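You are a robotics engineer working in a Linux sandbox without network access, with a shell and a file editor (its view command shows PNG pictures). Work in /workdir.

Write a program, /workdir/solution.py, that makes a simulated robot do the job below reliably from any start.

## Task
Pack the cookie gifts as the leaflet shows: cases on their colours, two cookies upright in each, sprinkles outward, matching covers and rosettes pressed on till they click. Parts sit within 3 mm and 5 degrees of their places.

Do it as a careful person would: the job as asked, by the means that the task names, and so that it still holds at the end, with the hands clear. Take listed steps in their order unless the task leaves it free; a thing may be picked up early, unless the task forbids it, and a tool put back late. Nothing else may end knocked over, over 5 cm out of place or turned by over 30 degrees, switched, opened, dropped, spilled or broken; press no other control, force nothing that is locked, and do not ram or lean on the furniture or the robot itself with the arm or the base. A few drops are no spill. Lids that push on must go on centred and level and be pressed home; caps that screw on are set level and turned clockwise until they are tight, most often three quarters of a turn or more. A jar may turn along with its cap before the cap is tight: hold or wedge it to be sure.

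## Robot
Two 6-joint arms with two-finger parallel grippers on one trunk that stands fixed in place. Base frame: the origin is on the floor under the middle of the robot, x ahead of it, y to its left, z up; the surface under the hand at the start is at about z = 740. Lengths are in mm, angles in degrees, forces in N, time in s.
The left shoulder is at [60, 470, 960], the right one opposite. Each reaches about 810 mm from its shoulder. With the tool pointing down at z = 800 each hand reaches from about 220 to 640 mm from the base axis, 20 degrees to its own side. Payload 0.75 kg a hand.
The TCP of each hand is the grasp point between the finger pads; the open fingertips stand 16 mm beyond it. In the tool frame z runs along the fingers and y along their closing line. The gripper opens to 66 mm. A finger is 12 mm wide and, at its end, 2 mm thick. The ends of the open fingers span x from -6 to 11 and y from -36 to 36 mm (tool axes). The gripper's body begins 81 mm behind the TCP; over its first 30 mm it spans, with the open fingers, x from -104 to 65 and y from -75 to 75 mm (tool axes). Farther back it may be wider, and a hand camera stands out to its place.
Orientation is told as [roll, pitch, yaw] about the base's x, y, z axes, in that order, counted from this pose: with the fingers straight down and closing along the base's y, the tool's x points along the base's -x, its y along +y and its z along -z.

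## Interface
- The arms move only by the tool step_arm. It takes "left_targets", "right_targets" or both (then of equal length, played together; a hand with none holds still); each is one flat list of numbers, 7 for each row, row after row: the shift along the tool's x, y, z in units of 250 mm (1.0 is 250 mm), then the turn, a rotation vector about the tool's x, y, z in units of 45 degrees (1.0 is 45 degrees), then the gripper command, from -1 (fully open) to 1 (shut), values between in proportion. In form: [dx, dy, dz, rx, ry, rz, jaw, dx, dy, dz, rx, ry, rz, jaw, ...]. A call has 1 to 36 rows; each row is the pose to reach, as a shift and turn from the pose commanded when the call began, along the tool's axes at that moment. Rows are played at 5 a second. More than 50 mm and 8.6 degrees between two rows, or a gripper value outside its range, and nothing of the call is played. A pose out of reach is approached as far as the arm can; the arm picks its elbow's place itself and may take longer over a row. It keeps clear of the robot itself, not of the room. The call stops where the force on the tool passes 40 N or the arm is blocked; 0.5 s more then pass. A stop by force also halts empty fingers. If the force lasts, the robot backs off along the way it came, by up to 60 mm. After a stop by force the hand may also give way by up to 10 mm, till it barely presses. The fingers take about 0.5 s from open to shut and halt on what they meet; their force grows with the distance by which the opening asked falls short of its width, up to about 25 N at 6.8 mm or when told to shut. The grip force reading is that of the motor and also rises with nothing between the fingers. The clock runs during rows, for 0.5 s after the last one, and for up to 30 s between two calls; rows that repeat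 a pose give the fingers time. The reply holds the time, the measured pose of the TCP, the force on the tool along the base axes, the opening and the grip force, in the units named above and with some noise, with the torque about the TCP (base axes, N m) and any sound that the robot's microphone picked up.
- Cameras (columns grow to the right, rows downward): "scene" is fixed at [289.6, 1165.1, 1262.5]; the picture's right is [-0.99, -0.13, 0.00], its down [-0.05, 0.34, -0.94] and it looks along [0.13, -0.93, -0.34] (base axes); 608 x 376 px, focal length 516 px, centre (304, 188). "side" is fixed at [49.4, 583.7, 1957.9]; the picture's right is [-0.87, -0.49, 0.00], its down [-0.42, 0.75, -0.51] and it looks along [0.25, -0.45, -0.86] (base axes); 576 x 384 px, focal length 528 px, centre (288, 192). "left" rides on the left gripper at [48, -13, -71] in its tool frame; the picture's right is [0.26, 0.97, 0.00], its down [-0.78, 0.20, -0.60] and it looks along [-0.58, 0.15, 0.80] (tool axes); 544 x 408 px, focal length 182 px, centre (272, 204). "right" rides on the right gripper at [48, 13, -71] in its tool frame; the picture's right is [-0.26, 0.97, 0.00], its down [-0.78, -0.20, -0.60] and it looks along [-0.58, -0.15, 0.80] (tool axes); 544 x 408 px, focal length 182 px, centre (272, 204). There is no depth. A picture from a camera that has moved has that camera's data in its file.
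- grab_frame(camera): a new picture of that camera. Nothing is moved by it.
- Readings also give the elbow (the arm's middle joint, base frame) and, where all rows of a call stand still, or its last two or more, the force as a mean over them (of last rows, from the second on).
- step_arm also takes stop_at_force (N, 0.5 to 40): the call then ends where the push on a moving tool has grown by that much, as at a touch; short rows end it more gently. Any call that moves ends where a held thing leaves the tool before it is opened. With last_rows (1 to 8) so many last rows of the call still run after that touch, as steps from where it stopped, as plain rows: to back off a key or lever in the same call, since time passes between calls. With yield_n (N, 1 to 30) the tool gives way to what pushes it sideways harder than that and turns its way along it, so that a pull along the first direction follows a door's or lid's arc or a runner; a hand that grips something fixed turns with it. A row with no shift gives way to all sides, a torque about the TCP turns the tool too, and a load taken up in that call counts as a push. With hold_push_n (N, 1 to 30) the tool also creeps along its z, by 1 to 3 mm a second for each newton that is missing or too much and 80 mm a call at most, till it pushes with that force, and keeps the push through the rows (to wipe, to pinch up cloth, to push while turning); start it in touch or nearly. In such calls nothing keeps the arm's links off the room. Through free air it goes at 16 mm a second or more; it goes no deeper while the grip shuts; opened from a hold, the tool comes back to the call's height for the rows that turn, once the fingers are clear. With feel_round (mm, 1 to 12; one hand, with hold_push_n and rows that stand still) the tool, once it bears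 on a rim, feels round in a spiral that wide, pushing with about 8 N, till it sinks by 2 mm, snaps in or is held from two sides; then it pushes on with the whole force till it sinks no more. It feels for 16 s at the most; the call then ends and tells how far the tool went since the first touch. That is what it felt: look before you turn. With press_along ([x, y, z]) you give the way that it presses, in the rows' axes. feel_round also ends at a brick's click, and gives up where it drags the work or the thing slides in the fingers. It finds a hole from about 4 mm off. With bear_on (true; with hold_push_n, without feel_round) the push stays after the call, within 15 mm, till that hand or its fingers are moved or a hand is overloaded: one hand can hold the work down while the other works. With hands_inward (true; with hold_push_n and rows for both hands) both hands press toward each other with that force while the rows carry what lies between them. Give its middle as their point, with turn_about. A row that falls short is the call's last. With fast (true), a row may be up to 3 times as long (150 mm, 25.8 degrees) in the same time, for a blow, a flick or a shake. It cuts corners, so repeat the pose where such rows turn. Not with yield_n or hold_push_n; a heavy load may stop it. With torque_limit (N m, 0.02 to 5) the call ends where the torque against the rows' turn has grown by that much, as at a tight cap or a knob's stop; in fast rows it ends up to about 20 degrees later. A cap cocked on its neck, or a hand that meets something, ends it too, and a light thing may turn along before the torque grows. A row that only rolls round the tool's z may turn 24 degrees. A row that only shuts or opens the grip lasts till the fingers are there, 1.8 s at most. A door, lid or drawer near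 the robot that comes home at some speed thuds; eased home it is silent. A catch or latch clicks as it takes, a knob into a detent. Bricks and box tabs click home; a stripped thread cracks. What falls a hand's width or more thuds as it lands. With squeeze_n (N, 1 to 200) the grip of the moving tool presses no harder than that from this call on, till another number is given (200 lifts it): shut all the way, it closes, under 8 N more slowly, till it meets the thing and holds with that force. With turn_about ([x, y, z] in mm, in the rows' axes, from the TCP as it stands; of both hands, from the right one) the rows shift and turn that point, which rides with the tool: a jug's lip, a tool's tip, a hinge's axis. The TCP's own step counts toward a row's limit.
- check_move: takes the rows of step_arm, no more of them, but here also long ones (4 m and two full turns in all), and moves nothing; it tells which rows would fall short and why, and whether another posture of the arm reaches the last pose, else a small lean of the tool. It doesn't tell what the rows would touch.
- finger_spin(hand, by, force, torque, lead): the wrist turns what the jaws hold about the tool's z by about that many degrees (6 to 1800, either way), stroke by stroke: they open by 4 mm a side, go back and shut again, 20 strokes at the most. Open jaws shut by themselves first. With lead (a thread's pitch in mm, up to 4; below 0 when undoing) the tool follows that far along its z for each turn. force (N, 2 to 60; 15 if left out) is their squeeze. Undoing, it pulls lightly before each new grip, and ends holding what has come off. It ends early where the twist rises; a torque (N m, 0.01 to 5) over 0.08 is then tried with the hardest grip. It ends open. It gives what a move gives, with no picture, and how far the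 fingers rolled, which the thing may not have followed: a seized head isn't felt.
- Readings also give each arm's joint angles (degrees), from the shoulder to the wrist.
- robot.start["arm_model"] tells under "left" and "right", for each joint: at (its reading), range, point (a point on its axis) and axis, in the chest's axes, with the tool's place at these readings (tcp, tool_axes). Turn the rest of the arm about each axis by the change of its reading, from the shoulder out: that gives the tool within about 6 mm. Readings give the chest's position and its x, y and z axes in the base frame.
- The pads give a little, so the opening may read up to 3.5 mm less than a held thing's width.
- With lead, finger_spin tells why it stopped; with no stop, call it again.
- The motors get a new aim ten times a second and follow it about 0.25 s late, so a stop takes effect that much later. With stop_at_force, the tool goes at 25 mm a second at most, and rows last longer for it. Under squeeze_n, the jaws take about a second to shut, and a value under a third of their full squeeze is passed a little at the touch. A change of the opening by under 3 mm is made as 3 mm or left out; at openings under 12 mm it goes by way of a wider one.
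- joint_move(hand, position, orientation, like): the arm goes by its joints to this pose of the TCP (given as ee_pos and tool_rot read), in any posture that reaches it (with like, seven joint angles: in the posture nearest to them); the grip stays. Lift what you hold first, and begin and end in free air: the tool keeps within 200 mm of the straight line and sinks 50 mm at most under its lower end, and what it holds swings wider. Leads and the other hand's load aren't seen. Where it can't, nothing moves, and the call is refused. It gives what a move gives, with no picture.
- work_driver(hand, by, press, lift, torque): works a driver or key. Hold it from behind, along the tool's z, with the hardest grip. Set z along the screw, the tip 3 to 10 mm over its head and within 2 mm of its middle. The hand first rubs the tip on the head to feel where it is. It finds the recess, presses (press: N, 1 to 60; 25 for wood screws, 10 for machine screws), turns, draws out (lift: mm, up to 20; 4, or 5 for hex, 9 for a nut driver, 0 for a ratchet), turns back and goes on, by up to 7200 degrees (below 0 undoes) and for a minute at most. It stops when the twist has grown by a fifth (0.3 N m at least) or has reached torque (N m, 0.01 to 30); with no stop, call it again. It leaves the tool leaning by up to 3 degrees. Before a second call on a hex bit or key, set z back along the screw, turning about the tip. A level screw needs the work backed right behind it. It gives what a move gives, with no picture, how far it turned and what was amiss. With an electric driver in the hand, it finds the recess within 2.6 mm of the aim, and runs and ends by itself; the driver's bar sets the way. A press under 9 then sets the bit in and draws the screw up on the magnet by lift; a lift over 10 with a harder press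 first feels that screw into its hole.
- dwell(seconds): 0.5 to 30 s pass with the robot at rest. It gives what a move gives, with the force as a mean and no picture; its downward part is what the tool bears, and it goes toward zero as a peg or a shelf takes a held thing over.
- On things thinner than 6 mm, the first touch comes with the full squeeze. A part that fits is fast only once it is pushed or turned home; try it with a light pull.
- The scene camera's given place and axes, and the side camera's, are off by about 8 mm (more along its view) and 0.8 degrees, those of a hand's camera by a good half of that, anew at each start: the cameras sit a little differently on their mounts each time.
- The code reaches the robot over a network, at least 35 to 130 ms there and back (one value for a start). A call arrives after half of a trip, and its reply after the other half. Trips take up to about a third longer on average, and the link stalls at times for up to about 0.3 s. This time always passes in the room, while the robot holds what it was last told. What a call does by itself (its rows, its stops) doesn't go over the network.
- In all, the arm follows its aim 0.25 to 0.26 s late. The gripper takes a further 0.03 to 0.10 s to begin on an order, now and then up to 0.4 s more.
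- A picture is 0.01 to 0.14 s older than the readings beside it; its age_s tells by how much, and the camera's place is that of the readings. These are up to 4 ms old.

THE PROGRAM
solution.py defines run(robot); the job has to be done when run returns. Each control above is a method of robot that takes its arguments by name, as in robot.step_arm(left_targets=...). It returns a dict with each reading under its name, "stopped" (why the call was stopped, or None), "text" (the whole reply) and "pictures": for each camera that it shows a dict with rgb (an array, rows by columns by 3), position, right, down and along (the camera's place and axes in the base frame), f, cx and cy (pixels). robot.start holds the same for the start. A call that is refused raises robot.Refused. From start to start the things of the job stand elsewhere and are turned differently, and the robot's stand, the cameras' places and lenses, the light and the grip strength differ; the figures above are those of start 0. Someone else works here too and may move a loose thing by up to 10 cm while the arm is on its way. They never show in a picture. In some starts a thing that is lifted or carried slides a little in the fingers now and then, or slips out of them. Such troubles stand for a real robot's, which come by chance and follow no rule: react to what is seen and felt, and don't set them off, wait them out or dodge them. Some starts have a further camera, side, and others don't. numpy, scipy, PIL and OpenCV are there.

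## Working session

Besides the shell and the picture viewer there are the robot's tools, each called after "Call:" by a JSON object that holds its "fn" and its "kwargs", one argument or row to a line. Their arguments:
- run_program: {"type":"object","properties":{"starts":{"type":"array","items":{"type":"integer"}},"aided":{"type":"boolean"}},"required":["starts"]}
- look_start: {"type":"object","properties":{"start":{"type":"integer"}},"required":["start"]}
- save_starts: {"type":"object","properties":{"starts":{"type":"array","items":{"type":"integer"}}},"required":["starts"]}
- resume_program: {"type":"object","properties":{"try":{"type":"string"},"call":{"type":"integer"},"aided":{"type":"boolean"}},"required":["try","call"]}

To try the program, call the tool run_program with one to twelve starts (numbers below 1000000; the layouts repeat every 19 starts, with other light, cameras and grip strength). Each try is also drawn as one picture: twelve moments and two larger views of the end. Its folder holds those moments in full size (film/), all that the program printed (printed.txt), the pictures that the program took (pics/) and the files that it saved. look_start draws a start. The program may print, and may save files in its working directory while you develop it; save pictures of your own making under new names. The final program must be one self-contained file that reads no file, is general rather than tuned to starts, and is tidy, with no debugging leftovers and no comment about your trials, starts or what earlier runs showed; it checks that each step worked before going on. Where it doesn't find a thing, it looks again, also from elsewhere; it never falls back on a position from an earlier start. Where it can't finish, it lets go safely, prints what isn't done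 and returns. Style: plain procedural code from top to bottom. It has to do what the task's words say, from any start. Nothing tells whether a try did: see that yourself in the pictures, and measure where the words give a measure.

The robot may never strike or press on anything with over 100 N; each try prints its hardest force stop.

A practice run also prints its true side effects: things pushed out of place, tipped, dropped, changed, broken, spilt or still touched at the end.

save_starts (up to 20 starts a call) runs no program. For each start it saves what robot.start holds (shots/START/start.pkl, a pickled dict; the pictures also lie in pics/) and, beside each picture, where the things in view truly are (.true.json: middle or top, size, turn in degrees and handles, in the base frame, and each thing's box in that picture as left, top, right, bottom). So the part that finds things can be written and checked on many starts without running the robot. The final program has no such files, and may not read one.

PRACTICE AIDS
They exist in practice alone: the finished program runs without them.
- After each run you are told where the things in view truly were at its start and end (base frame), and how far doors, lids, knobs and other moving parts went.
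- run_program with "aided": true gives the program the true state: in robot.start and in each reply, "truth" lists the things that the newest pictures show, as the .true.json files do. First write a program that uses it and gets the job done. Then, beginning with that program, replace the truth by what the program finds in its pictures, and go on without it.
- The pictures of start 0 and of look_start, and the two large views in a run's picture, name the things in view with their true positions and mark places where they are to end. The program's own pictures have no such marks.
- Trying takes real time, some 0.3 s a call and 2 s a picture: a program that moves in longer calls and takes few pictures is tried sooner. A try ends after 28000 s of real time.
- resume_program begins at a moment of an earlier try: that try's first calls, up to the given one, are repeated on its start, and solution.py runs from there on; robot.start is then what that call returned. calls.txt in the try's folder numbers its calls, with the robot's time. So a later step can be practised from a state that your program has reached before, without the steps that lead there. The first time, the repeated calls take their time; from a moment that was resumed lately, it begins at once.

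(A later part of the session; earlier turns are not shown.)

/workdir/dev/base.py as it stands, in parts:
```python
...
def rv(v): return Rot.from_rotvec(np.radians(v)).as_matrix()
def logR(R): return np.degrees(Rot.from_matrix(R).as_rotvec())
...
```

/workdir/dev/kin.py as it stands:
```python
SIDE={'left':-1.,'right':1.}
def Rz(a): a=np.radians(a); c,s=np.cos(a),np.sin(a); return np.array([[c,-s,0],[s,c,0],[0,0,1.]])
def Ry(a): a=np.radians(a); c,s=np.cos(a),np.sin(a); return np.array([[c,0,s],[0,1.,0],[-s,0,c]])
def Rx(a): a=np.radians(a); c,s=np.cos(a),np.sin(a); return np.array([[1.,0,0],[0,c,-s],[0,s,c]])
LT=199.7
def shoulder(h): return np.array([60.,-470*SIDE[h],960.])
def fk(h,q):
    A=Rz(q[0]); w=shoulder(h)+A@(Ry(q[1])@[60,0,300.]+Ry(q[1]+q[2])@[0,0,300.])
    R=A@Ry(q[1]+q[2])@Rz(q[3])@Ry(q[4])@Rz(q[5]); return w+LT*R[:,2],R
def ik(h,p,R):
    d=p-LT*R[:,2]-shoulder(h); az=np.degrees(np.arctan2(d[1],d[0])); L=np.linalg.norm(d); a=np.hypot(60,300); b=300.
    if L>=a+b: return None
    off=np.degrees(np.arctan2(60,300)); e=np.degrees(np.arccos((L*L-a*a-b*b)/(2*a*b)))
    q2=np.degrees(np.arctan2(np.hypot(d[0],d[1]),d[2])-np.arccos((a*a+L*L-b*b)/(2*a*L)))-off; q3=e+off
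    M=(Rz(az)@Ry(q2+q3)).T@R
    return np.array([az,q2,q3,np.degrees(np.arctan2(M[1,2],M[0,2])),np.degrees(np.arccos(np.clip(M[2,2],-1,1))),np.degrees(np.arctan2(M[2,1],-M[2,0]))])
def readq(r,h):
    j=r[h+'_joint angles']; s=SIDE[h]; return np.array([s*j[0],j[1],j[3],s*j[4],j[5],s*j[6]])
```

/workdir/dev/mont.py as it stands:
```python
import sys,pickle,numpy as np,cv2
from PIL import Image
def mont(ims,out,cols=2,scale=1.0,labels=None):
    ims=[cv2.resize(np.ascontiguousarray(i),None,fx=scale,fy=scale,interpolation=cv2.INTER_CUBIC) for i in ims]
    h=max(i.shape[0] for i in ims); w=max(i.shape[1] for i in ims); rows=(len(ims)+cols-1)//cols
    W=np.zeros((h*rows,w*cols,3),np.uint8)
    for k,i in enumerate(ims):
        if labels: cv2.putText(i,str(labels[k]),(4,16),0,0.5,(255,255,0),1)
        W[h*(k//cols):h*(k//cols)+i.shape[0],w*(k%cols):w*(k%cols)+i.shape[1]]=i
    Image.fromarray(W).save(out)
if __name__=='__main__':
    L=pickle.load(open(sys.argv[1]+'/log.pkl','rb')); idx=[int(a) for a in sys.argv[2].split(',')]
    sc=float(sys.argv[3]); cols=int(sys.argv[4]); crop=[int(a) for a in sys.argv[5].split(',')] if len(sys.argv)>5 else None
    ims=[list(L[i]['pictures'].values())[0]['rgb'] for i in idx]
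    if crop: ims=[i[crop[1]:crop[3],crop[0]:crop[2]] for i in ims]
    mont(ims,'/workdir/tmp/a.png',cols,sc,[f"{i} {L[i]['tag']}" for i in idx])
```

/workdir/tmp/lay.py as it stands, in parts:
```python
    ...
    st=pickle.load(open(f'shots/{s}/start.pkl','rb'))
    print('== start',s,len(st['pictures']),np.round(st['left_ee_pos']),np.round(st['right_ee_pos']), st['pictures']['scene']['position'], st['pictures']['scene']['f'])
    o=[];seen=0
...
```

View /workdir/tmp/a.png

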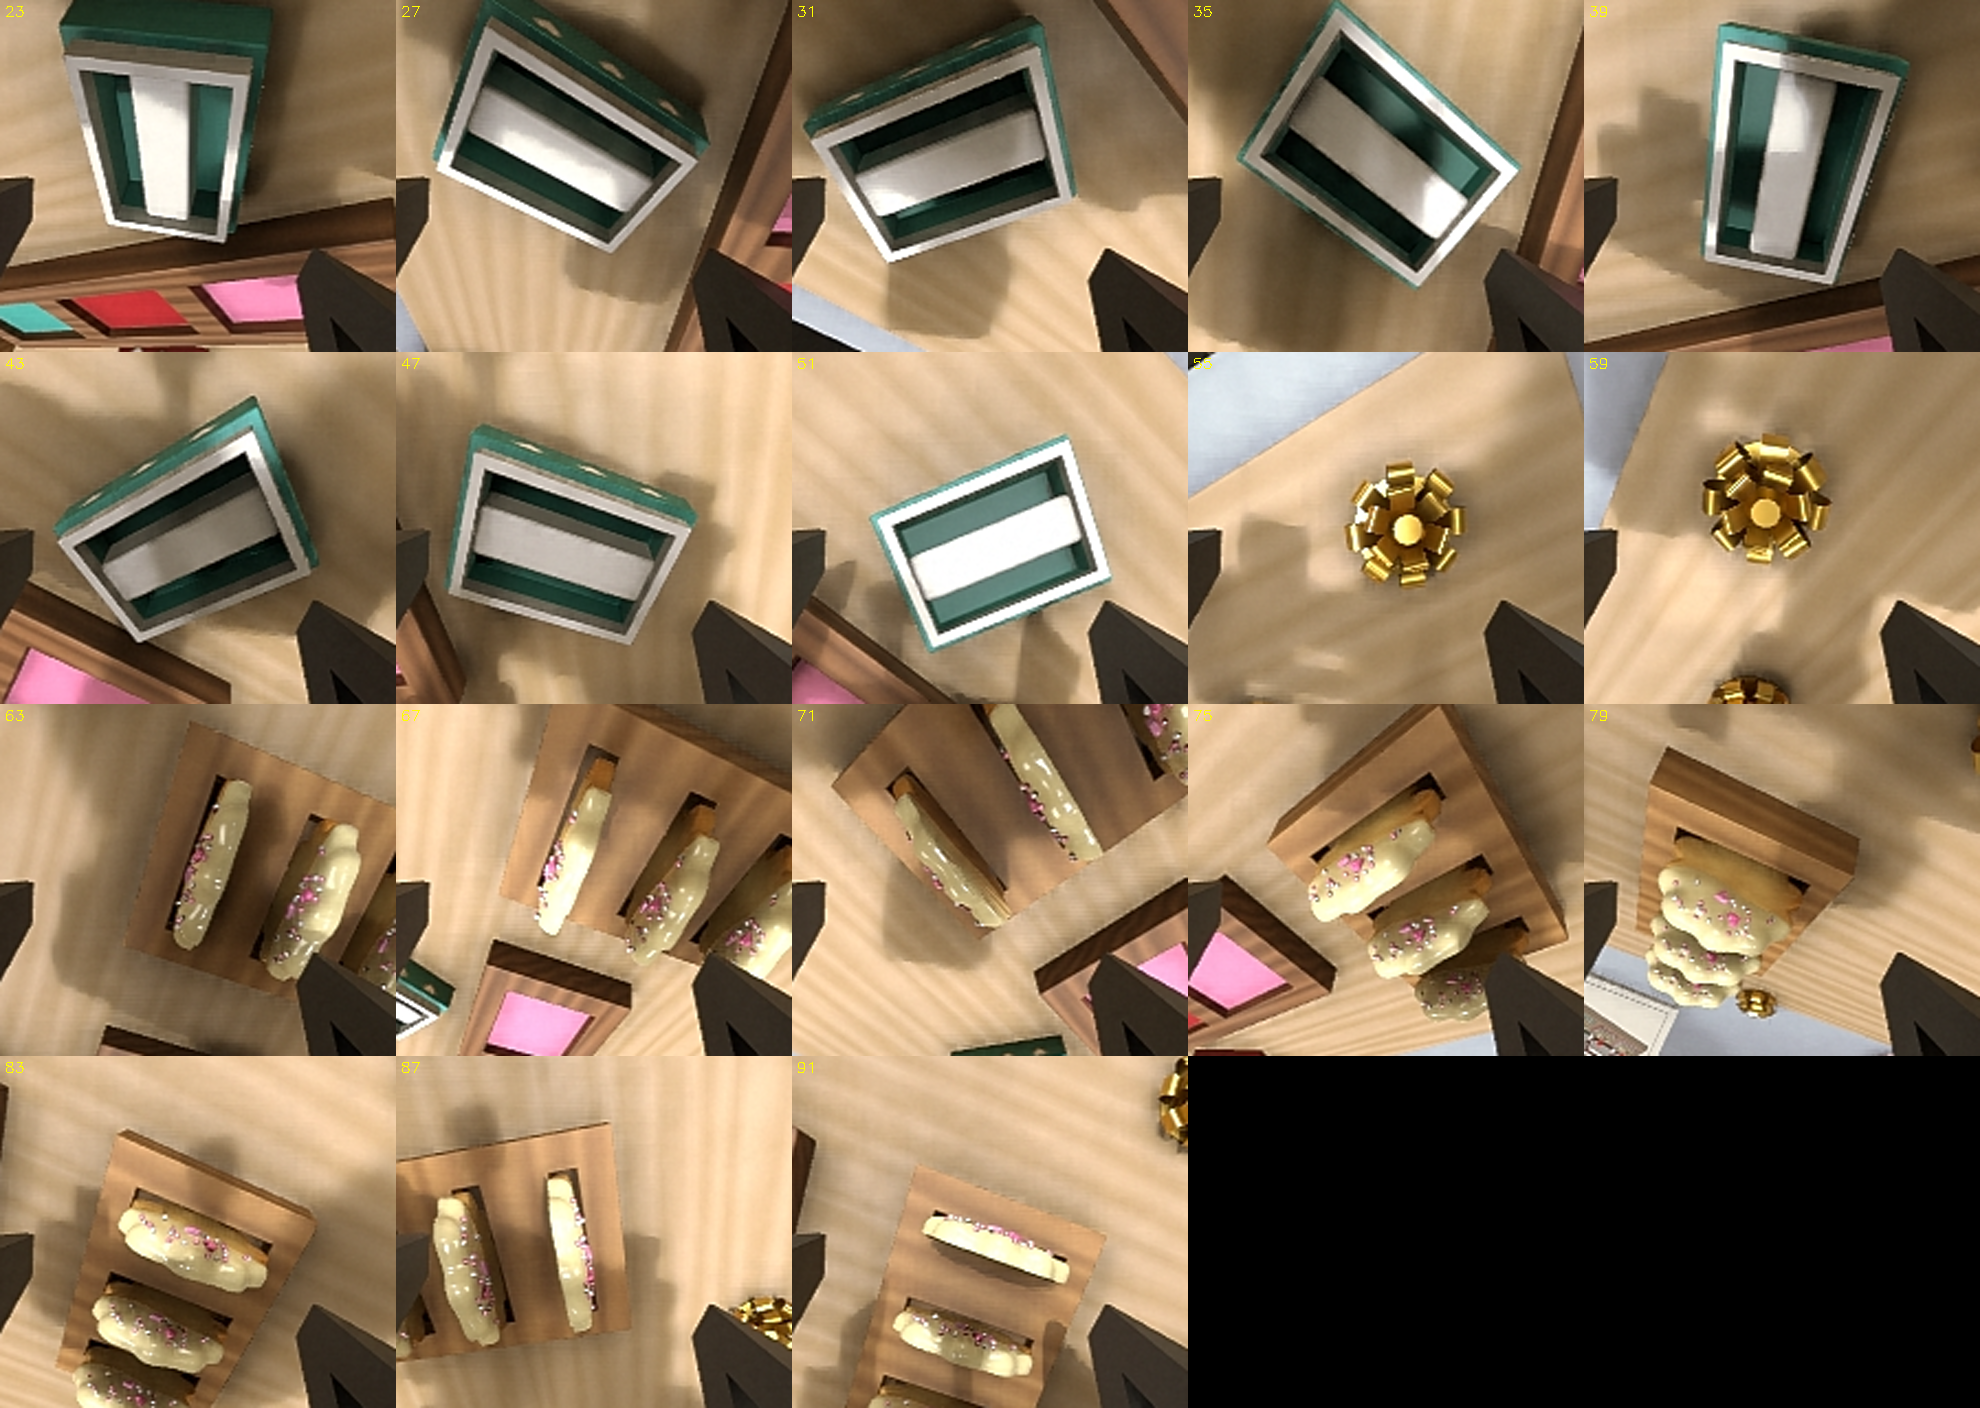

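```bash
cd /workdir; python3 - <<'E'
import pickle,sys
sys.path.insert(0,'/workdir/dev')
from mont import *
ims=[];lab=[]
for s,ii in ((1,[113,117,121,133,137,149]),(7,[113,125,137,149])):
    L=pickle.load(open(f'/workdir/runs/004_start{s}/log.pkl','rb'))
    for i in ii: ims.append(list(L[i]['pictures'].values())[0]['rgb'][50:230,180:370]); lab.append((s,i))
mont(ims,'/workdir/tmp/a.png',5,2.1,lab)
L=pickle.load(open(f'/workdir/runs/004_start7/log.pkl','rb'))
ii=[1,5,7,13,17,95]
mont([(255*(list(L[i]['pictures'].values())[0]['rgb']/255.)**.7).astype(np.uint8) for i in ii],'/workdir/tmp/b.png',3,1.0,ii)
E
```

```text
(no output)
```

View /workdir/tmp/a.png

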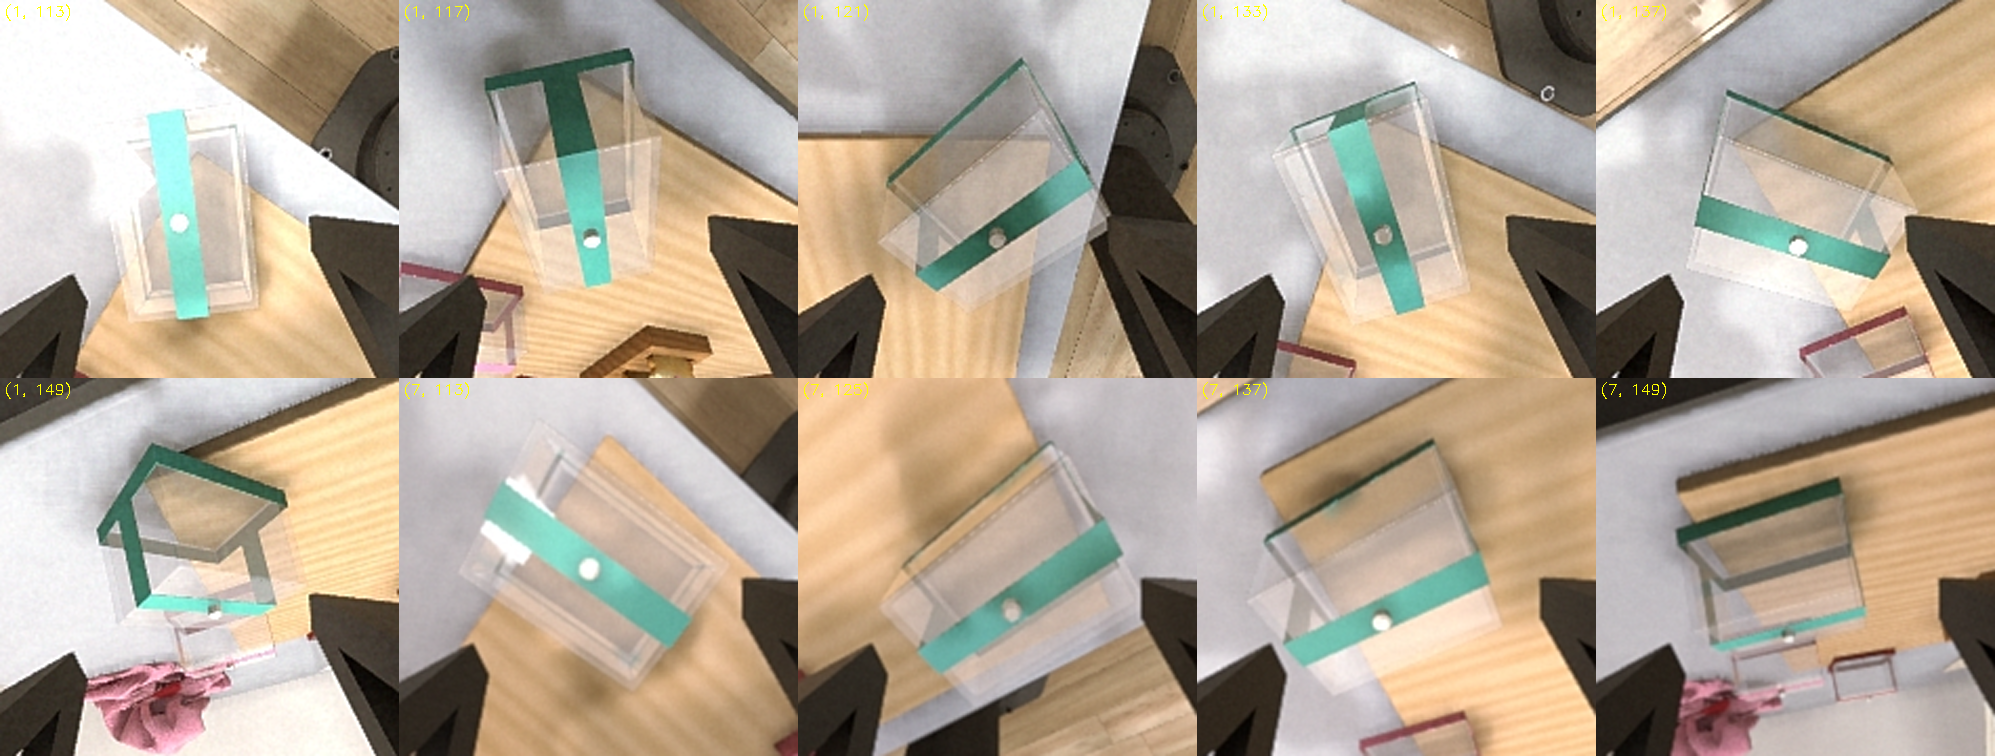

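View /workdir/tmp/b.png

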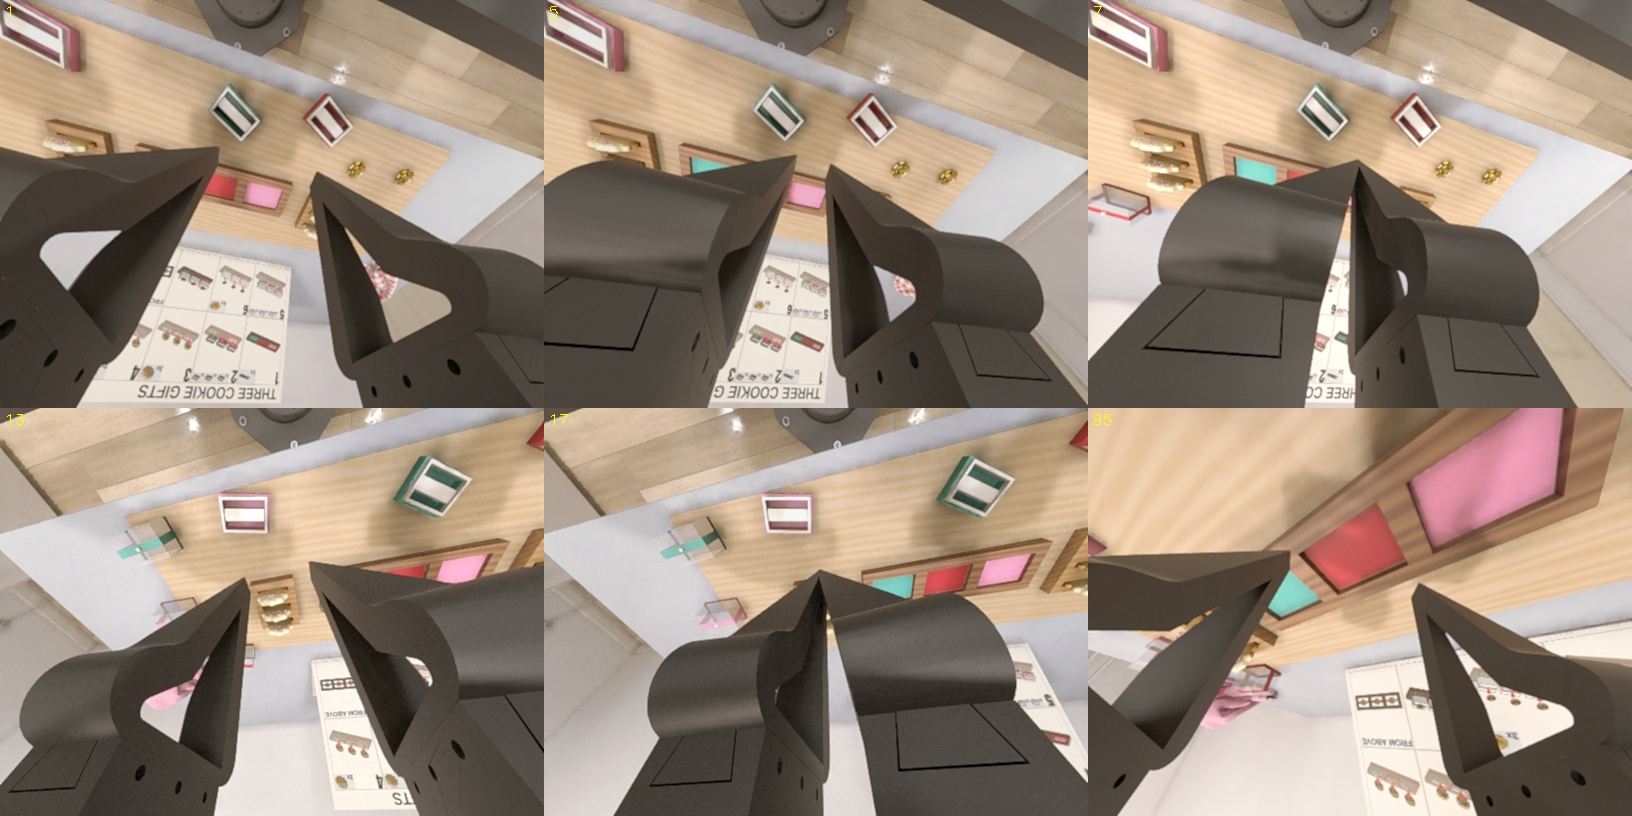

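```bash
cd /workdir; cat > dev/vis0.py <<'E'
import cv2, numpy as np, pickle
from scipy.optimize import least_squares
exec(open('/workdir/dev/base.py').read()); exec(open('/workdir/dev/kin.py').read())
np.set_printoptions(precision=2,suppress=True,linewidth=190)
def TT(R,p): T=np.eye(4); T[:3,:3]=R; T[:3,3]=p; return T
def inv(T): return TT(T[:3,:3].T,-T[:3,:3].T@T[:3,3])
def ap(T,P): return np.asarray(P,float)@T[:3,:3].T+T[:3,3]
def tw(x): return TT(rv(x[3:6]),x[:3])
def untw(T): return np.r_[T[:3,3],logR(T[:3,:3])]
def camT(p):
    R=np.array([p['right'],p['down'],p['along']],float).T; U,_,V=np.linalg.svd(R); return TT(U@V,p['position'])
def proj(Q,f=182.5,c=(271.5,203.5)): return Q[:,:2]/np.maximum(Q[:,2:],1e-3)*f+c
FEAT={'white':[0,.5,.5],'light':[.33,.33,.33],'dark':[-.33,-.33,-.33],'teal':[-1,.6,.4],'red':[1,-1,0],'pink':[.2,-1,.8],'any':[.33,.33,.33],'blue':[0,0,1]}
def rect(lx,ly,z,feat,inside=1,c=(0,0),n=None):
    # edges of a level rectangle; the feature is higher inside (1) or outside (-1)
    E=[]
    for s in(-1,1):
        E.append(([c[0]-lx/2,c[1]+s*ly/2,z],[c[0]+lx/2,c[1]+s*ly/2,z],[0,-s*inside,0],feat,n[0]))
        E.append(([c[0]+s*lx/2,c[1]-ly/2,z],[c[0]+s*lx/2,c[1]+ly/2,z],[-s*inside,0,0],feat,n[1]))
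    return E
def box(x0,x1,y0,y1,z0,z1): return [[min(x0,x1),min(y0,y1),z0],[max(x0,x1),max(y0,y1),z1]]
def frame(lx,ly,ix,iy,z0,z1,c=0):
    return [box(c-lx/2,c+lx/2,s*iy/2,s*ly/2,z0,z1) for s in(-1,1)]+[box(c+s*ix/2,c+s*lx/2,-ly/2,ly/2,z0,z1) for s in(-1,1)]
def build(E,B):
    P=[];T=[];A=[];F=[];I=[]
    for k,(a,b,s,f,n) in enumerate(E):
        a=np.array(a,float);b=np.array(b,float); t=(np.arange(n)+.7)/(n+.4)
        P.append(a+(b-a)*t[:,None]); T.append(np.tile((b-a)/np.linalg.norm(b-a),(n,1))); A.append(np.tile(s,(n,1))); F+=[f]*n; I+=[k]*n
    return dict(P=np.vstack(P),T=np.vstack(T),A=np.vstack(A).astype(float),F=np.array([FEAT[f] for f in F]),free=np.array([f=='any' for f in F]),I=np.array(I),B=np.array(B,float).reshape(-1,2,3))
def m_case(g,col):
    E=rect(g['lx'],g['ly'],g['h'],'white',1,n=(20,14))+rect(g['ix'],g['iy'],g['h'],'white',-1,n=(18,12))
    E+=[([-g['ix']/2+2,s*g['dw']/2,g['dh']],[g['ix']/2-2,s*g['dw']/2,g['dh']],[0,-s,0],'white',16) for s in(-1,1)]
    E+=rect(g['bx'],g['by'],g['bh'],'any',1,n=(14,10))+rect(g['bx'],g['by'],0,'any',1,n=(14,10))+rect(g['lx'],g['ly'],g['bh'],col,-1,n=(14,10))
    E+=[([s*g['bx']/2,t*g['by']/2,0],[s*g['bx']/2,t*g['by']/2,g['bh']],[-s,-t,0],'any',4) for s in(-1,1) for t in(-1,1)]
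    B=frame(g['bx'],g['by'],g['ix'],g['iy'],0,g['bh'])+frame(g['lx'],g['ly'],g['ix'],g['iy'],0,g['h'])+[box(-g['ix']/2,g['ix']/2,-g['dw']/2,g['dw']/2,0,g['dh']),box(-g['ix']/2,g['ix']/2,-g['iy']/2,g['iy']/2,0,3)]
    return build(E,B)
G_CASE=dict(bx=71,by=51,bh=18,lx=66,ly=46,h=24,ix=60,iy=40,dw=15,dh=18)
def m_stand(g,col=None):
    E=rect(g['bx'],g['by'],g['h'],'any',1,n=(50,16))+rect(g['bx'],g['by'],0,'dark',1,n=(50,16)); B=[box(-g['bx']/2,g['bx']/2,-g['by']/2,g['by']/2,0,g['fl'])]
    for c,col in zip((-g['pitch'],0,g['pitch']),('pink','red','teal')):
        E+=rect(g['px'],g['py'],g['h'],'any',1,(c,0),n=(16,12))+rect(g['px'],g['py'],g['fl'],col,1,(c,0),n=(16,12))
        B+=frame(g['bx']-2*g['pitch'],g['by'],g['px'],g['py'],0,g['h'],c)
    return build(E,B)
G_STAND=dict(bx=290,by=84,h=20,px=73,py=53,fl=10,pitch=92)
def m_cover(g,col):
    E=rect(g['bx'],g['sw'],g['h'],col,1,n=(20,4))
    E=[e if abs(e[2][1]) else e[:3]+('any',4) for e in E]
    for s in(-1,1):
        for t in(-1,1): E.append(([s*g['bx']/2,t*g['sw']/2,g['rh']],[s*g['bx']/2,t*g['sw']/2,g['h']],[0,-t,0],col,12))
        for z,u in((0,1),(g['rh'],-1)):
            E.append(([-g['bx']/2,s*g['by']/2,z],[g['bx']/2,s*g['by']/2,z],[0,0,u],col,16))
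            for t in(-1,1): E.append(([s*g['bx']/2,t*7,z],[s*g['bx']/2,t*g['by']/2,z],[0,0,u],col,5))
    return build(E,[box(-g['bx']/2,g['bx']/2,-g['by']/2,g['by']/2,0,g['h'])])
G_COVER=dict(bx=71,by=51,h=48,sw=12,rh=6)
def m_rack(g,col=None):
    E=rect(g['bx'],g['by'],g['h'],'any',1,n=(20,26))+rect(g['bx'],g['by'],0,'dark',1,n=(20,26)); B=[box(-g['bx']/2,g['bx']/2,-g['by']/2,g['by']/2,0,g['h']-.01)]
    for c in(-36,0,36):
        E+=rect(g['sx'],g['sy'],g['h'],'dark',1,(0,c),n=(18,4)); B+=[box(-27,27,c-5,c+5,22,45),box(-20,20,c-5,c+5,10,54),box(-10,10,c-5,c+5,10,59)]
    return build(E,B)
G_RACK=dict(bx=76,by=104,h=20,sx=56,sy=11)
def hidden(B,o,P):
    if not len(B): return np.zeros(len(P),bool)
    d=P-o; d=np.where(abs(d)<1e-9,1e-9,d)
    t0=(B[None,:,0]+.05-o)/d[:,None]; t1=(B[None,:,1]-.05-o)/d[:,None]
    a=np.minimum(t0,t1).max(2); b=np.maximum(t0,t1).min(2)
    return ((a<b)&(b>0)&(a<1)).any(1)
def finger_mask(rgb):
    g=cv2.GaussianBlur(rgb,(0,0),1).astype(float); m=((g.max(2)<80)&(g.max(2)-g.min(2)<22)).astype(np.uint8); m[:135]=0
    m=cv2.morphologyEx(m,cv2.MORPH_OPEN,np.ones((3,3)))
    n,l,st,_=cv2.connectedComponentsWithStats(m); keep=[i for i in range(1,n) if st[i,4]>5000]
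    return cv2.dilate(np.isin(l,keep).astype(np.uint8),np.ones((9,9)))>0
def visible(M,Tco,mask,others=()):
    Q=ap(Tco,M['P']); uv=proj(Q); ok=(Q[:,2]>15)&(uv>4).all(1)&(uv<[539,403]).all(1)
    ok&=~hidden(M['B'],inv(Tco)[:3,3],M['P'])
    for M2,T2 in others: ok&=~hidden(M2['B'],inv(T2)[:3,3],ap(inv(T2),Q))
    ij=np.clip(np.round(uv).astype(int),0,[543,407]); ok&=~mask[ij[:,1],ij[:,0]]
    t=proj(ap(Tco,M['P']+M['T']*.1))-uv; t/=np.linalg.norm(t,axis=1,keepdims=True)+1e-12; n=np.c_[-t[:,1],t[:,0]]
    s=((proj(ap(Tco,M['P']+M['A']*.1))-uv)*n).sum(1); n*=np.sign(s)[:,None]
    return np.flatnonzero(ok),uv,n
def profile(img,M,i,uv,n,r,st=.5):
    s=np.arange(-r-1,r+1.01,st); t=np.c_[-n[i,1],n[i,0]]; v=0
    for k in(-1,0,1):
        xy=(uv[i,None]+k*t[:,None]+s[None,:,None]*n[i,None]).astype(np.float32); v=v+cv2.remap(img,xy[...,0],xy[...,1],cv2.INTER_LINEAR,borderMode=cv2.BORDER_REPLICATE)/3
    m=int(round(1/st)); d=v[:,2*m:]-v[:,:-2*m]; lum=(v[:,2*m:]+v[:,:-2*m]).mean(2).mean(1,keepdims=True)/2+25
    g=np.where(M['free'][i,None],np.linalg.norm(d,axis=2)*.58,(d*M['F'][i,None]).sum(2))/lum
    return s[m:-m],g
def search(img,M,i,uv,n,r):
    s,g=profile(img,M,i,uv,n,r); pk=np.zeros_like(g); c=g[:,1:-1]
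    pk[:,1:-1]=np.where((c>g[:,:-2])&(c>=g[:,2:]),np.minimum(c,.35),0); k=np.argmax(pk*np.exp(-.5*(s/r*1.3)**2),1); j=np.arange(len(i)); ok=pk[j,k]>.06; k=np.clip(k,1,len(s)-2)
    a,b,c=g[j,k-1],g[j,k],g[j,k+1]; off=s[k]+.5*.5*(a-c)/np.minimum(a-2*b+c,-1e-9)
    return i[ok],(uv[i]+n[i]*off[:,None])[ok],n[i][ok]
def draw(rgb,items,mask,sc=2):
    im=cv2.resize(rgb,None,fx=sc,fy=sc,interpolation=cv2.INTER_CUBIC)
    for M,T in items:
        i,uv,n=visible(M,T,mask)
        for u in uv[i]: cv2.circle(im,tuple(int(v) for v in np.round((u+.5)*sc*4-2)),3,(0,0,255),-1,cv2.LINE_AA,2)
    return im
def truth_items(tr):
    o=[];ck=[]
    for t in tr:
        col=t['name'].split()[0]; T=TT(Rz(t['yaw']),t['centre'][:2]+[748.])
        if t['tilt']==90: ck.append(t); continue
        if t['tilt'] or t['foot_top_z'][0]<747: continue
        for k in('case','stand','cover'):
            if k in t['name']: o.append((k,col,T))
    for s in(-1,1):
        c=[t for t in ck if (t['centre'][1]-30)*s>0]
        if len(c)==3: o.append(('rack',str(s),TT(Rz(c[0]['yaw']),list(np.mean([t['centre'] for t in c],0)[:2])+[748.])))
    return o
MK=dict(case=m_case,stand=m_stand,cover=m_cover,rack=m_rack); GG=dict(case=G_CASE,stand=G_STAND,cover=G_COVER,rack=G_RACK)
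def coarse(img,items,mask,r=30):
    # image shift and roll that lines the edges up best
    gx=cv2.Sobel(cv2.GaussianBlur(img,(0,0),1.2),cv2.CV_32F,1,0)/8; gy=cv2.Sobel(cv2.GaussianBlur(img,(0,0),1.2),cv2.CV_32F,0,1)/8; lum=cv2.blur(img.mean(2),(9,9))+25
    Q=[];N=[];F=[];fr=[]
    for M,T in items:
        i,uv,n=visible(M,T,mask); Q.append(ap(T,M['P'][i])); N.append(n[i]); F.append(M['F'][i]); fr.append(M['free'][i])
    Q,N,F,fr=map(np.concatenate,(Q,N,F,fr)); k=np.random.default_rng(0).permutation(len(Q))[:400]; Q,N,F,fr=Q[k],N[k],F[k],fr[k]
    def sc(x):
        ij=np.clip(np.round(proj(ap(tw(x),Q))).astype(int),0,[543,407]); d=gx[ij[:,1],ij[:,0]]*N[:,:1]+gy[ij[:,1],ij[:,0]]*N[:,1:]
        return np.clip(np.where(fr,np.linalg.norm(d,axis=1)*.4,(d*F).sum(1))/lum[ij[:,1],ij[:,0]],-.03,.08).mean()
    rng=np.random.default_rng(1); X=rng.normal(0,1,(1500,6))*[4,4,4,2.5,2.5,2.5]
    for it in range(7):
        v=np.array([sc(x) for x in X]); B=X[np.argsort(-v)[:15]]; X=np.vstack([B,np.repeat(B,20,0)+rng.normal(0,1,(300,6))*np.array([4,4,4,1.3,1.3,1.3])*.72**it])
    return tw(B[0]),v.max()
E
cat > tmp/t.py <<'E'
exec(open('/workdir/dev/vis0.py').read())
import sys; sys.path.insert(0,'dev'); from mont import mont
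out={}
for s in(0,1,7):
  L=pickle.load(open(f'runs/004_start{s}/log.pkl','rb')); ims=[]; 
  for k,d in enumerate(L):
    if not d['pictures'] or (d['tag']=='jaw' and k not in(9,19)): continue
    h,p=list(d['pictures'].items())[0]; img=p['rgb'].astype(np.float32); mask=finger_mask(p['rgb']); C=camT(p)
    it=truth_items(d['truth']); items=[(MK[a](GG[a],b),inv(C)@T) for a,b,T in it]
    D,v=coarse(img,items,mask)
    for r in(4,3,2,2):
        obs=[]
        for M,T in items:
            i,uv,n=visible(M,D@T,mask,[(a,D@b) for a,b in items if a is not M])
            if len(i): i,u,n=search(img,M,i,uv,n,r); obs.append((ap(T,M['P'][i]),u,n))
        Q,U,N=[np.concatenate(a) for a in zip(*obs)]
        res=least_squares(lambda x:((proj(ap(tw(x)@D,Q))-U)*N).sum(1),np.zeros(6),loss='cauchy',f_scale=.7); D=tw(res.x)@D
    out[s,k]=C@inv(D); print(s,k,h,d['tag'],'%.3f'%v,len(Q),'%.2f'%np.median(abs(res.fun)),untw(inv(D)))
    if s==0 and k in(31,63,95,103,121,137): ims.append(draw(p['rgb'],[(M,D@T) for M,T in items],mask)[:560,150:950])
  if s==0: mont(ims,'tmp/a.png',2)
pickle.dump(out,open('tmp/cams.pkl','wb'))
E
time python3 tmp/t.py | head -36
```

```text
0 9 left jaw 0.063 1059 0.41 [ 2.    5.35 -2.28  4.57  0.35 -5.35]
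0 19 right jaw 0.052 986 0.37 [ 0.66  6.9  -7.12  0.44 -2.87  0.82]
0 23 left case 0.048 1045 0.45 [ 3.75  3.3  -1.4  -1.06  4.26 -7.65]
0 27 left case 0.051 1113 0.42 [-2.09 -3.36 -1.95 -4.62  3.33 -6.  ]
0 31 left case 0.049 754 0.44 [-7.38 -4.49  0.72 -4.87  5.19 -3.66]
0 35 left case 0.053 888 0.53 [-0.94 -7.69  3.75 -3.6  -1.4  -5.61]
0 39 left case 0.058 897 0.50 [ 1.31  1.53 -1.22  0.75  0.07 -7.86]
0 43 left case 0.065 552 0.45 [-0.16  8.03 -0.16  4.87  3.61 -5.85]
0 47 left case 0.063 464 0.39 [-6.76  7.32 -0.13  4.2   6.91 -2.7 ]
0 51 left case 0.059 591 0.46 [-0.21 10.25 -5.38  5.08  0.53 -5.66]
0 55 left rosette 0.057 196 0.38 [ 1.81  1.62  1.81 -0.07 -1.3  -7.31]
0 59 left rosette 0.049 1381 0.42 [-2.81 -4.96  2.42 -3.35  3.73 -7.11]
0 63 left cookie 0.052 927 0.35 [-2.14 -8.98  4.92 -3.97 -0.76 -6.18]
0 67 left cookie 0.040 1182 0.35 [-1.22 -4.17  1.72 -4.7   3.4  -6.06]
0 71 left cookie 0.052 873 0.42 [-8.33 -5.28  2.22 -4.48  5.95 -3.41]
0 75 left cookie 0.038 687 0.40 [ 1.99 -1.7  -0.83 -3.11  3.07 -7.3 ]
0 79 left cookie 0.048 391 0.42 [ 7.82  6.03 -1.79  2.66  5.7  -5.01]
0 83 left cookie 0.051 330 0.32 [ 3.5   4.25  2.92  2.98  0.   -7.57]
0 87 left cookie 0.035 133 0.43 [-5.   14.77 -0.58  5.58  5.17 -3.85]
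0 91 left cookie 0.051 341 0.31 [ 5.41  3.99  1.87  2.76 -2.92 -6.14]
0 95 left stand 0.050 648 0.43 [ 3.64  2.1  -0.72 -0.54  0.44 -7.46]
0 99 left stand 0.042 652 0.43 [ 4.63  4.29 -0.14 -1.2   3.74 -7.5 ]
0 103 left stand 0.059 869 0.45 [ 3.22  5.9   2.01  3.89  1.73 -6.41]
0 107 left stand 0.049 860 0.44 [ 3.55 -0.47 -3.03 -4.55  1.83 -6.24]
0 113 right cover 0.058 414 0.38 [-5.75  5.63 -9.95  1.4  -1.57  1.38]
0 117 right cover 0.053 787 0.46 [-2.64  5.12 -8.6   1.14 -0.52  2.07]
0 121 right cover 0.049 948 0.54 [-0.99  3.15 -8.51  0.68 -0.79  1.95]
0 125 right cover 0.049 326 0.33 [ -2.03  -0.5  -15.03  -0.32   0.43   2.2 ]
0 129 right cover 0.052 572 0.45 [ -5.     1.13 -10.85   1.16  -1.11   1.6 ]
0 133 right cover 0.053 684 0.55 [-3.6   5.29 -9.24  1.14 -1.81  1.03]
0 137 right cover 0.047 378 0.45 [-3.06  6.93 -6.49  0.34 -2.01  0.62]
0 141 right cover 0.038 202 0.31 [ 1.76  8.93 -7.79  0.02 -2.31  1.01]
0 145 right cover 0.040 237 0.28 [-0.58  5.56 -8.81  0.18 -2.8   0.72]
0 149 right cover 0.054 808 0.45 [-1.94  6.96 -2.3  -0.85 -1.25  1.26]
1 9 left jaw 0.064 1043 0.46 [-4.68  3.57  2.43  0.54  0.37 -3.86]
1 19 right jaw 0.054 899 0.36 [ -2.62   6.2  -10.14   2.38  -0.72   1.85]
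real	0m49.058s
user	0m48.612s
sys	0m0.377s
```

View /workdir/tmp/a.png

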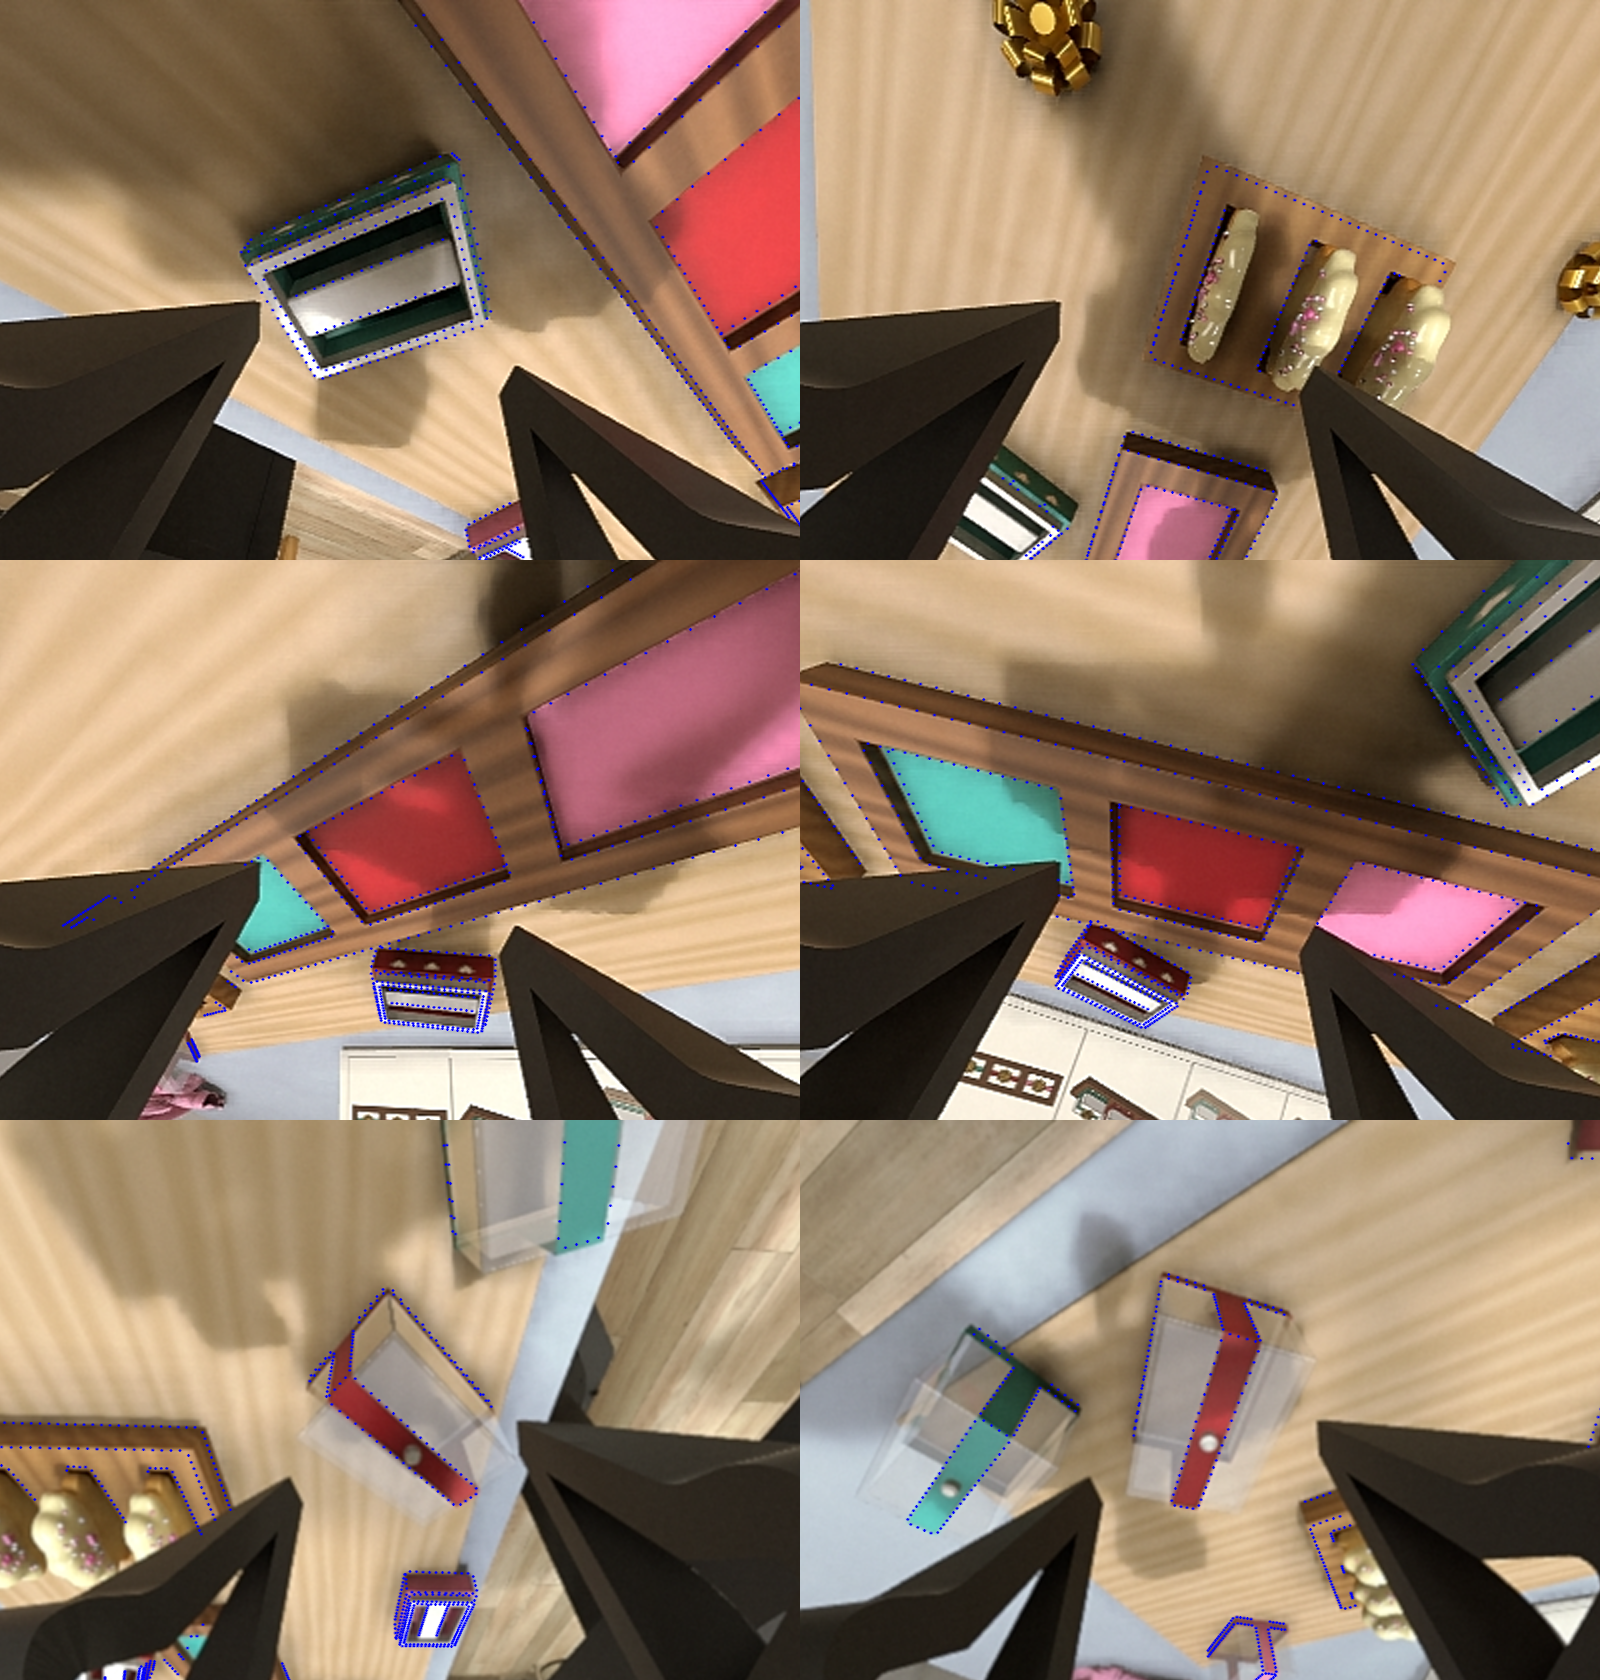

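```bash
cd /workdir; cat > tmp/ba.py <<'E'
exec(open('/workdir/dev/vis0.py').read())
import sys; sys.path.insert(0,'dev'); from mont import mont
import scipy.sparse as sp, scipy.sparse.linalg as spl
cams=pickle.load(open('tmp/cams.pkl','rb'))
G_RACK.update(bx=80,by=110)
V=[];objs={}
for s in(0,1,7):
  L=pickle.load(open(f'runs/004_start{s}/log.pkl','rb'))
  for k,d in enumerate(L):
    if (s,k) not in cams: continue
    h,p=list(d['pictures'].items())[0]; keys=[]
    for a,b,T in truth_items(d['truth']):
        key=(s,a,b,tuple(np.round(T[:2,3]))); objs.setdefault(key,dict(T0=T,x=np.zeros(3))); keys.append(key)
    V.append(dict(s=s,k=k,h=h,rgb=p['rgb'],img=p['rgb'].astype(np.float32),mask=finger_mask(p['rgb']),C=cams[s,k],keys=keys,C0=camT(p)))
OK=list(objs); GP=[(a,n) for a in GG for n in GG[a] if (a,n) not in(('stand','bx'),)]
intr=np.array([182.5,271.5,203.5,0.])
def proj(Q,I=None):
    I=intr if I is None else I; x=Q[:,:2]/np.maximum(Q[:,2:],1e-3); return x*(1+I[3]*np.minimum((x**2).sum(1,keepdims=True),5))*I[0]+I[1:3]
def oT(o,dx=0): x=o['x']+dx; return o['T0']@TT(Rz(x[2]),[x[0],x[1],0])
nc,no,ng=6*len(V),3*len(OK),len(GP)
for it,r in enumerate((3,3,2,2,2,1.5,1.5)):
    Ms={(a,b):MK[a](GG[a],b) for _,a,b,_ in OK}
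    dP={}
    for a,n in GP:
        g=dict(GG[a]); g[n]+=.01; dP[a,n]=(MK[a](g,'red')['P']-MK[a](GG[a],'red')['P'])/.01
    H=np.zeros((nc+no+ng+4,)*2); B=np.zeros(len(H)); allr=[]
    for vi,v in enumerate(V):
        items=[(Ms[k[1:3]],inv(v['C'])@oT(objs[k])) for k in v['keys']]
        for k,(M,T) in zip(v['keys'],items):
            i,uv,n=visible(M,T,v['mask'],[(a,b) for a,b in items if a is not M])
            if len(i)<10: continue
            i,u,n=search(v['img'],M,i,uv,n,r)
            if len(i)<10: continue
            P=M['P'][i]; f=lambda Q,I=None:((proj(Q,I)-u)*n).sum(1); Q=ap(T,P); r0=f(Q); J=[];ix=[]
            for j in range(6): e=np.zeros(6); e[j]=1e-3; J.append((f(ap(inv(tw(e)),Q))-r0)/1e-3); ix.append(6*vi+j)
            for j in range(3): e=np.zeros(3); e[j]=1e-3; J.append((f(ap(inv(v['C'])@oT(objs[k],e),P))-r0)/1e-3); ix.append(nc+3*OK.index(k)+j)
            for j,(a,nm) in enumerate(GP):
                if a==k[1]: J.append((f(ap(T,P+dP[a,nm][i]*1e-3))-r0)/1e-3); ix.append(nc+no+j)
            for j in range(4): e=np.zeros(4); e[j]=1e-4; J.append((f(Q,intr+e)-r0)/1e-4); ix.append(nc+no+ng+j)
            J=np.array(J).T; w=1/(1+(r0/(.25*r))**2)*np.clip(160/np.linalg.norm(Q,axis=1),0,1)**2
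            H[np.ix_(ix,ix)]+=J.T@(J*w[:,None]); B[ix]-=J.T@(w*r0); allr.append(r0)
    H+=np.eye(len(H))*1e-2
    for j,k in enumerate(OK): ix=nc+3*j+np.arange(3); H[ix,ix]+=10; B[ix]-=10*objs[k]['x']
    x=np.linalg.solve(H,B)
    for vi,v in enumerate(V): v['C']=v['C']@tw(x[6*vi:6*vi+6]); v['H']=H[6*vi:6*vi+6,6*vi:6*vi+6]
    for j,k in enumerate(OK): objs[k]['x']+=x[nc+3*j:nc+3*j+3]
    for j,(a,n) in enumerate(GP): GG[a][n]+=x[nc+no+j]
    intr+=x[-4:]
    print(it,np.median(abs(np.concatenate(allr))),intr[:3],'%.4f'%intr[3])
for a in GG: print(a,{n:round(float(v),2) for n,v in GG[a].items()})
pickle.dump({(v['s'],v['k']):(v['C'],v['H']) for v in V},open('tmp/cams2.pkl','wb'))
E
time python3 tmp/ba.py
```

```text
0 0.47697788367776917 [182.62 271.57 203.66] -0.0003
1 0.26934486350134346 [182.66 271.51 203.68] -0.0001
2 0.22842956397327885 [182.65 271.5  203.65] -0.0000
3 0.21460991679689717 [182.66 271.5  203.66] 0.0000
4 0.20854229843569058 [182.67 271.51 203.66] 0.0000
5 0.2003488194551299 [182.66 271.51 203.65] 0.0000
6 0.1967884578888649 [182.64 271.52 203.63] 0.0000
case {'bx': 70.21, 'by': 50.71, 'bh': 16.19, 'lx': 64.81, 'ly': 45.25, 'h': 23.31, 'ix': 57.62, 'iy': 37.83, 'dw': 15.85, 'dh': 18.94}
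stand {'bx': 290.0, 'by': 83.59, 'h': 18.76, 'px': 73.16, 'py': 53.3, 'fl': 10.52, 'pitch': 92.18}
cover {'bx': 71.07, 'by': 51.38, 'h': 46.62, 'sw': 11.81, 'rh': 7.79}
rack {'bx': 80.12, 'by': 109.99, 'h': 19.12, 'sx': 55.99, 'sy': 10.23}
real	0m26.298s
user	0m25.812s
sys	0m0.489s
```

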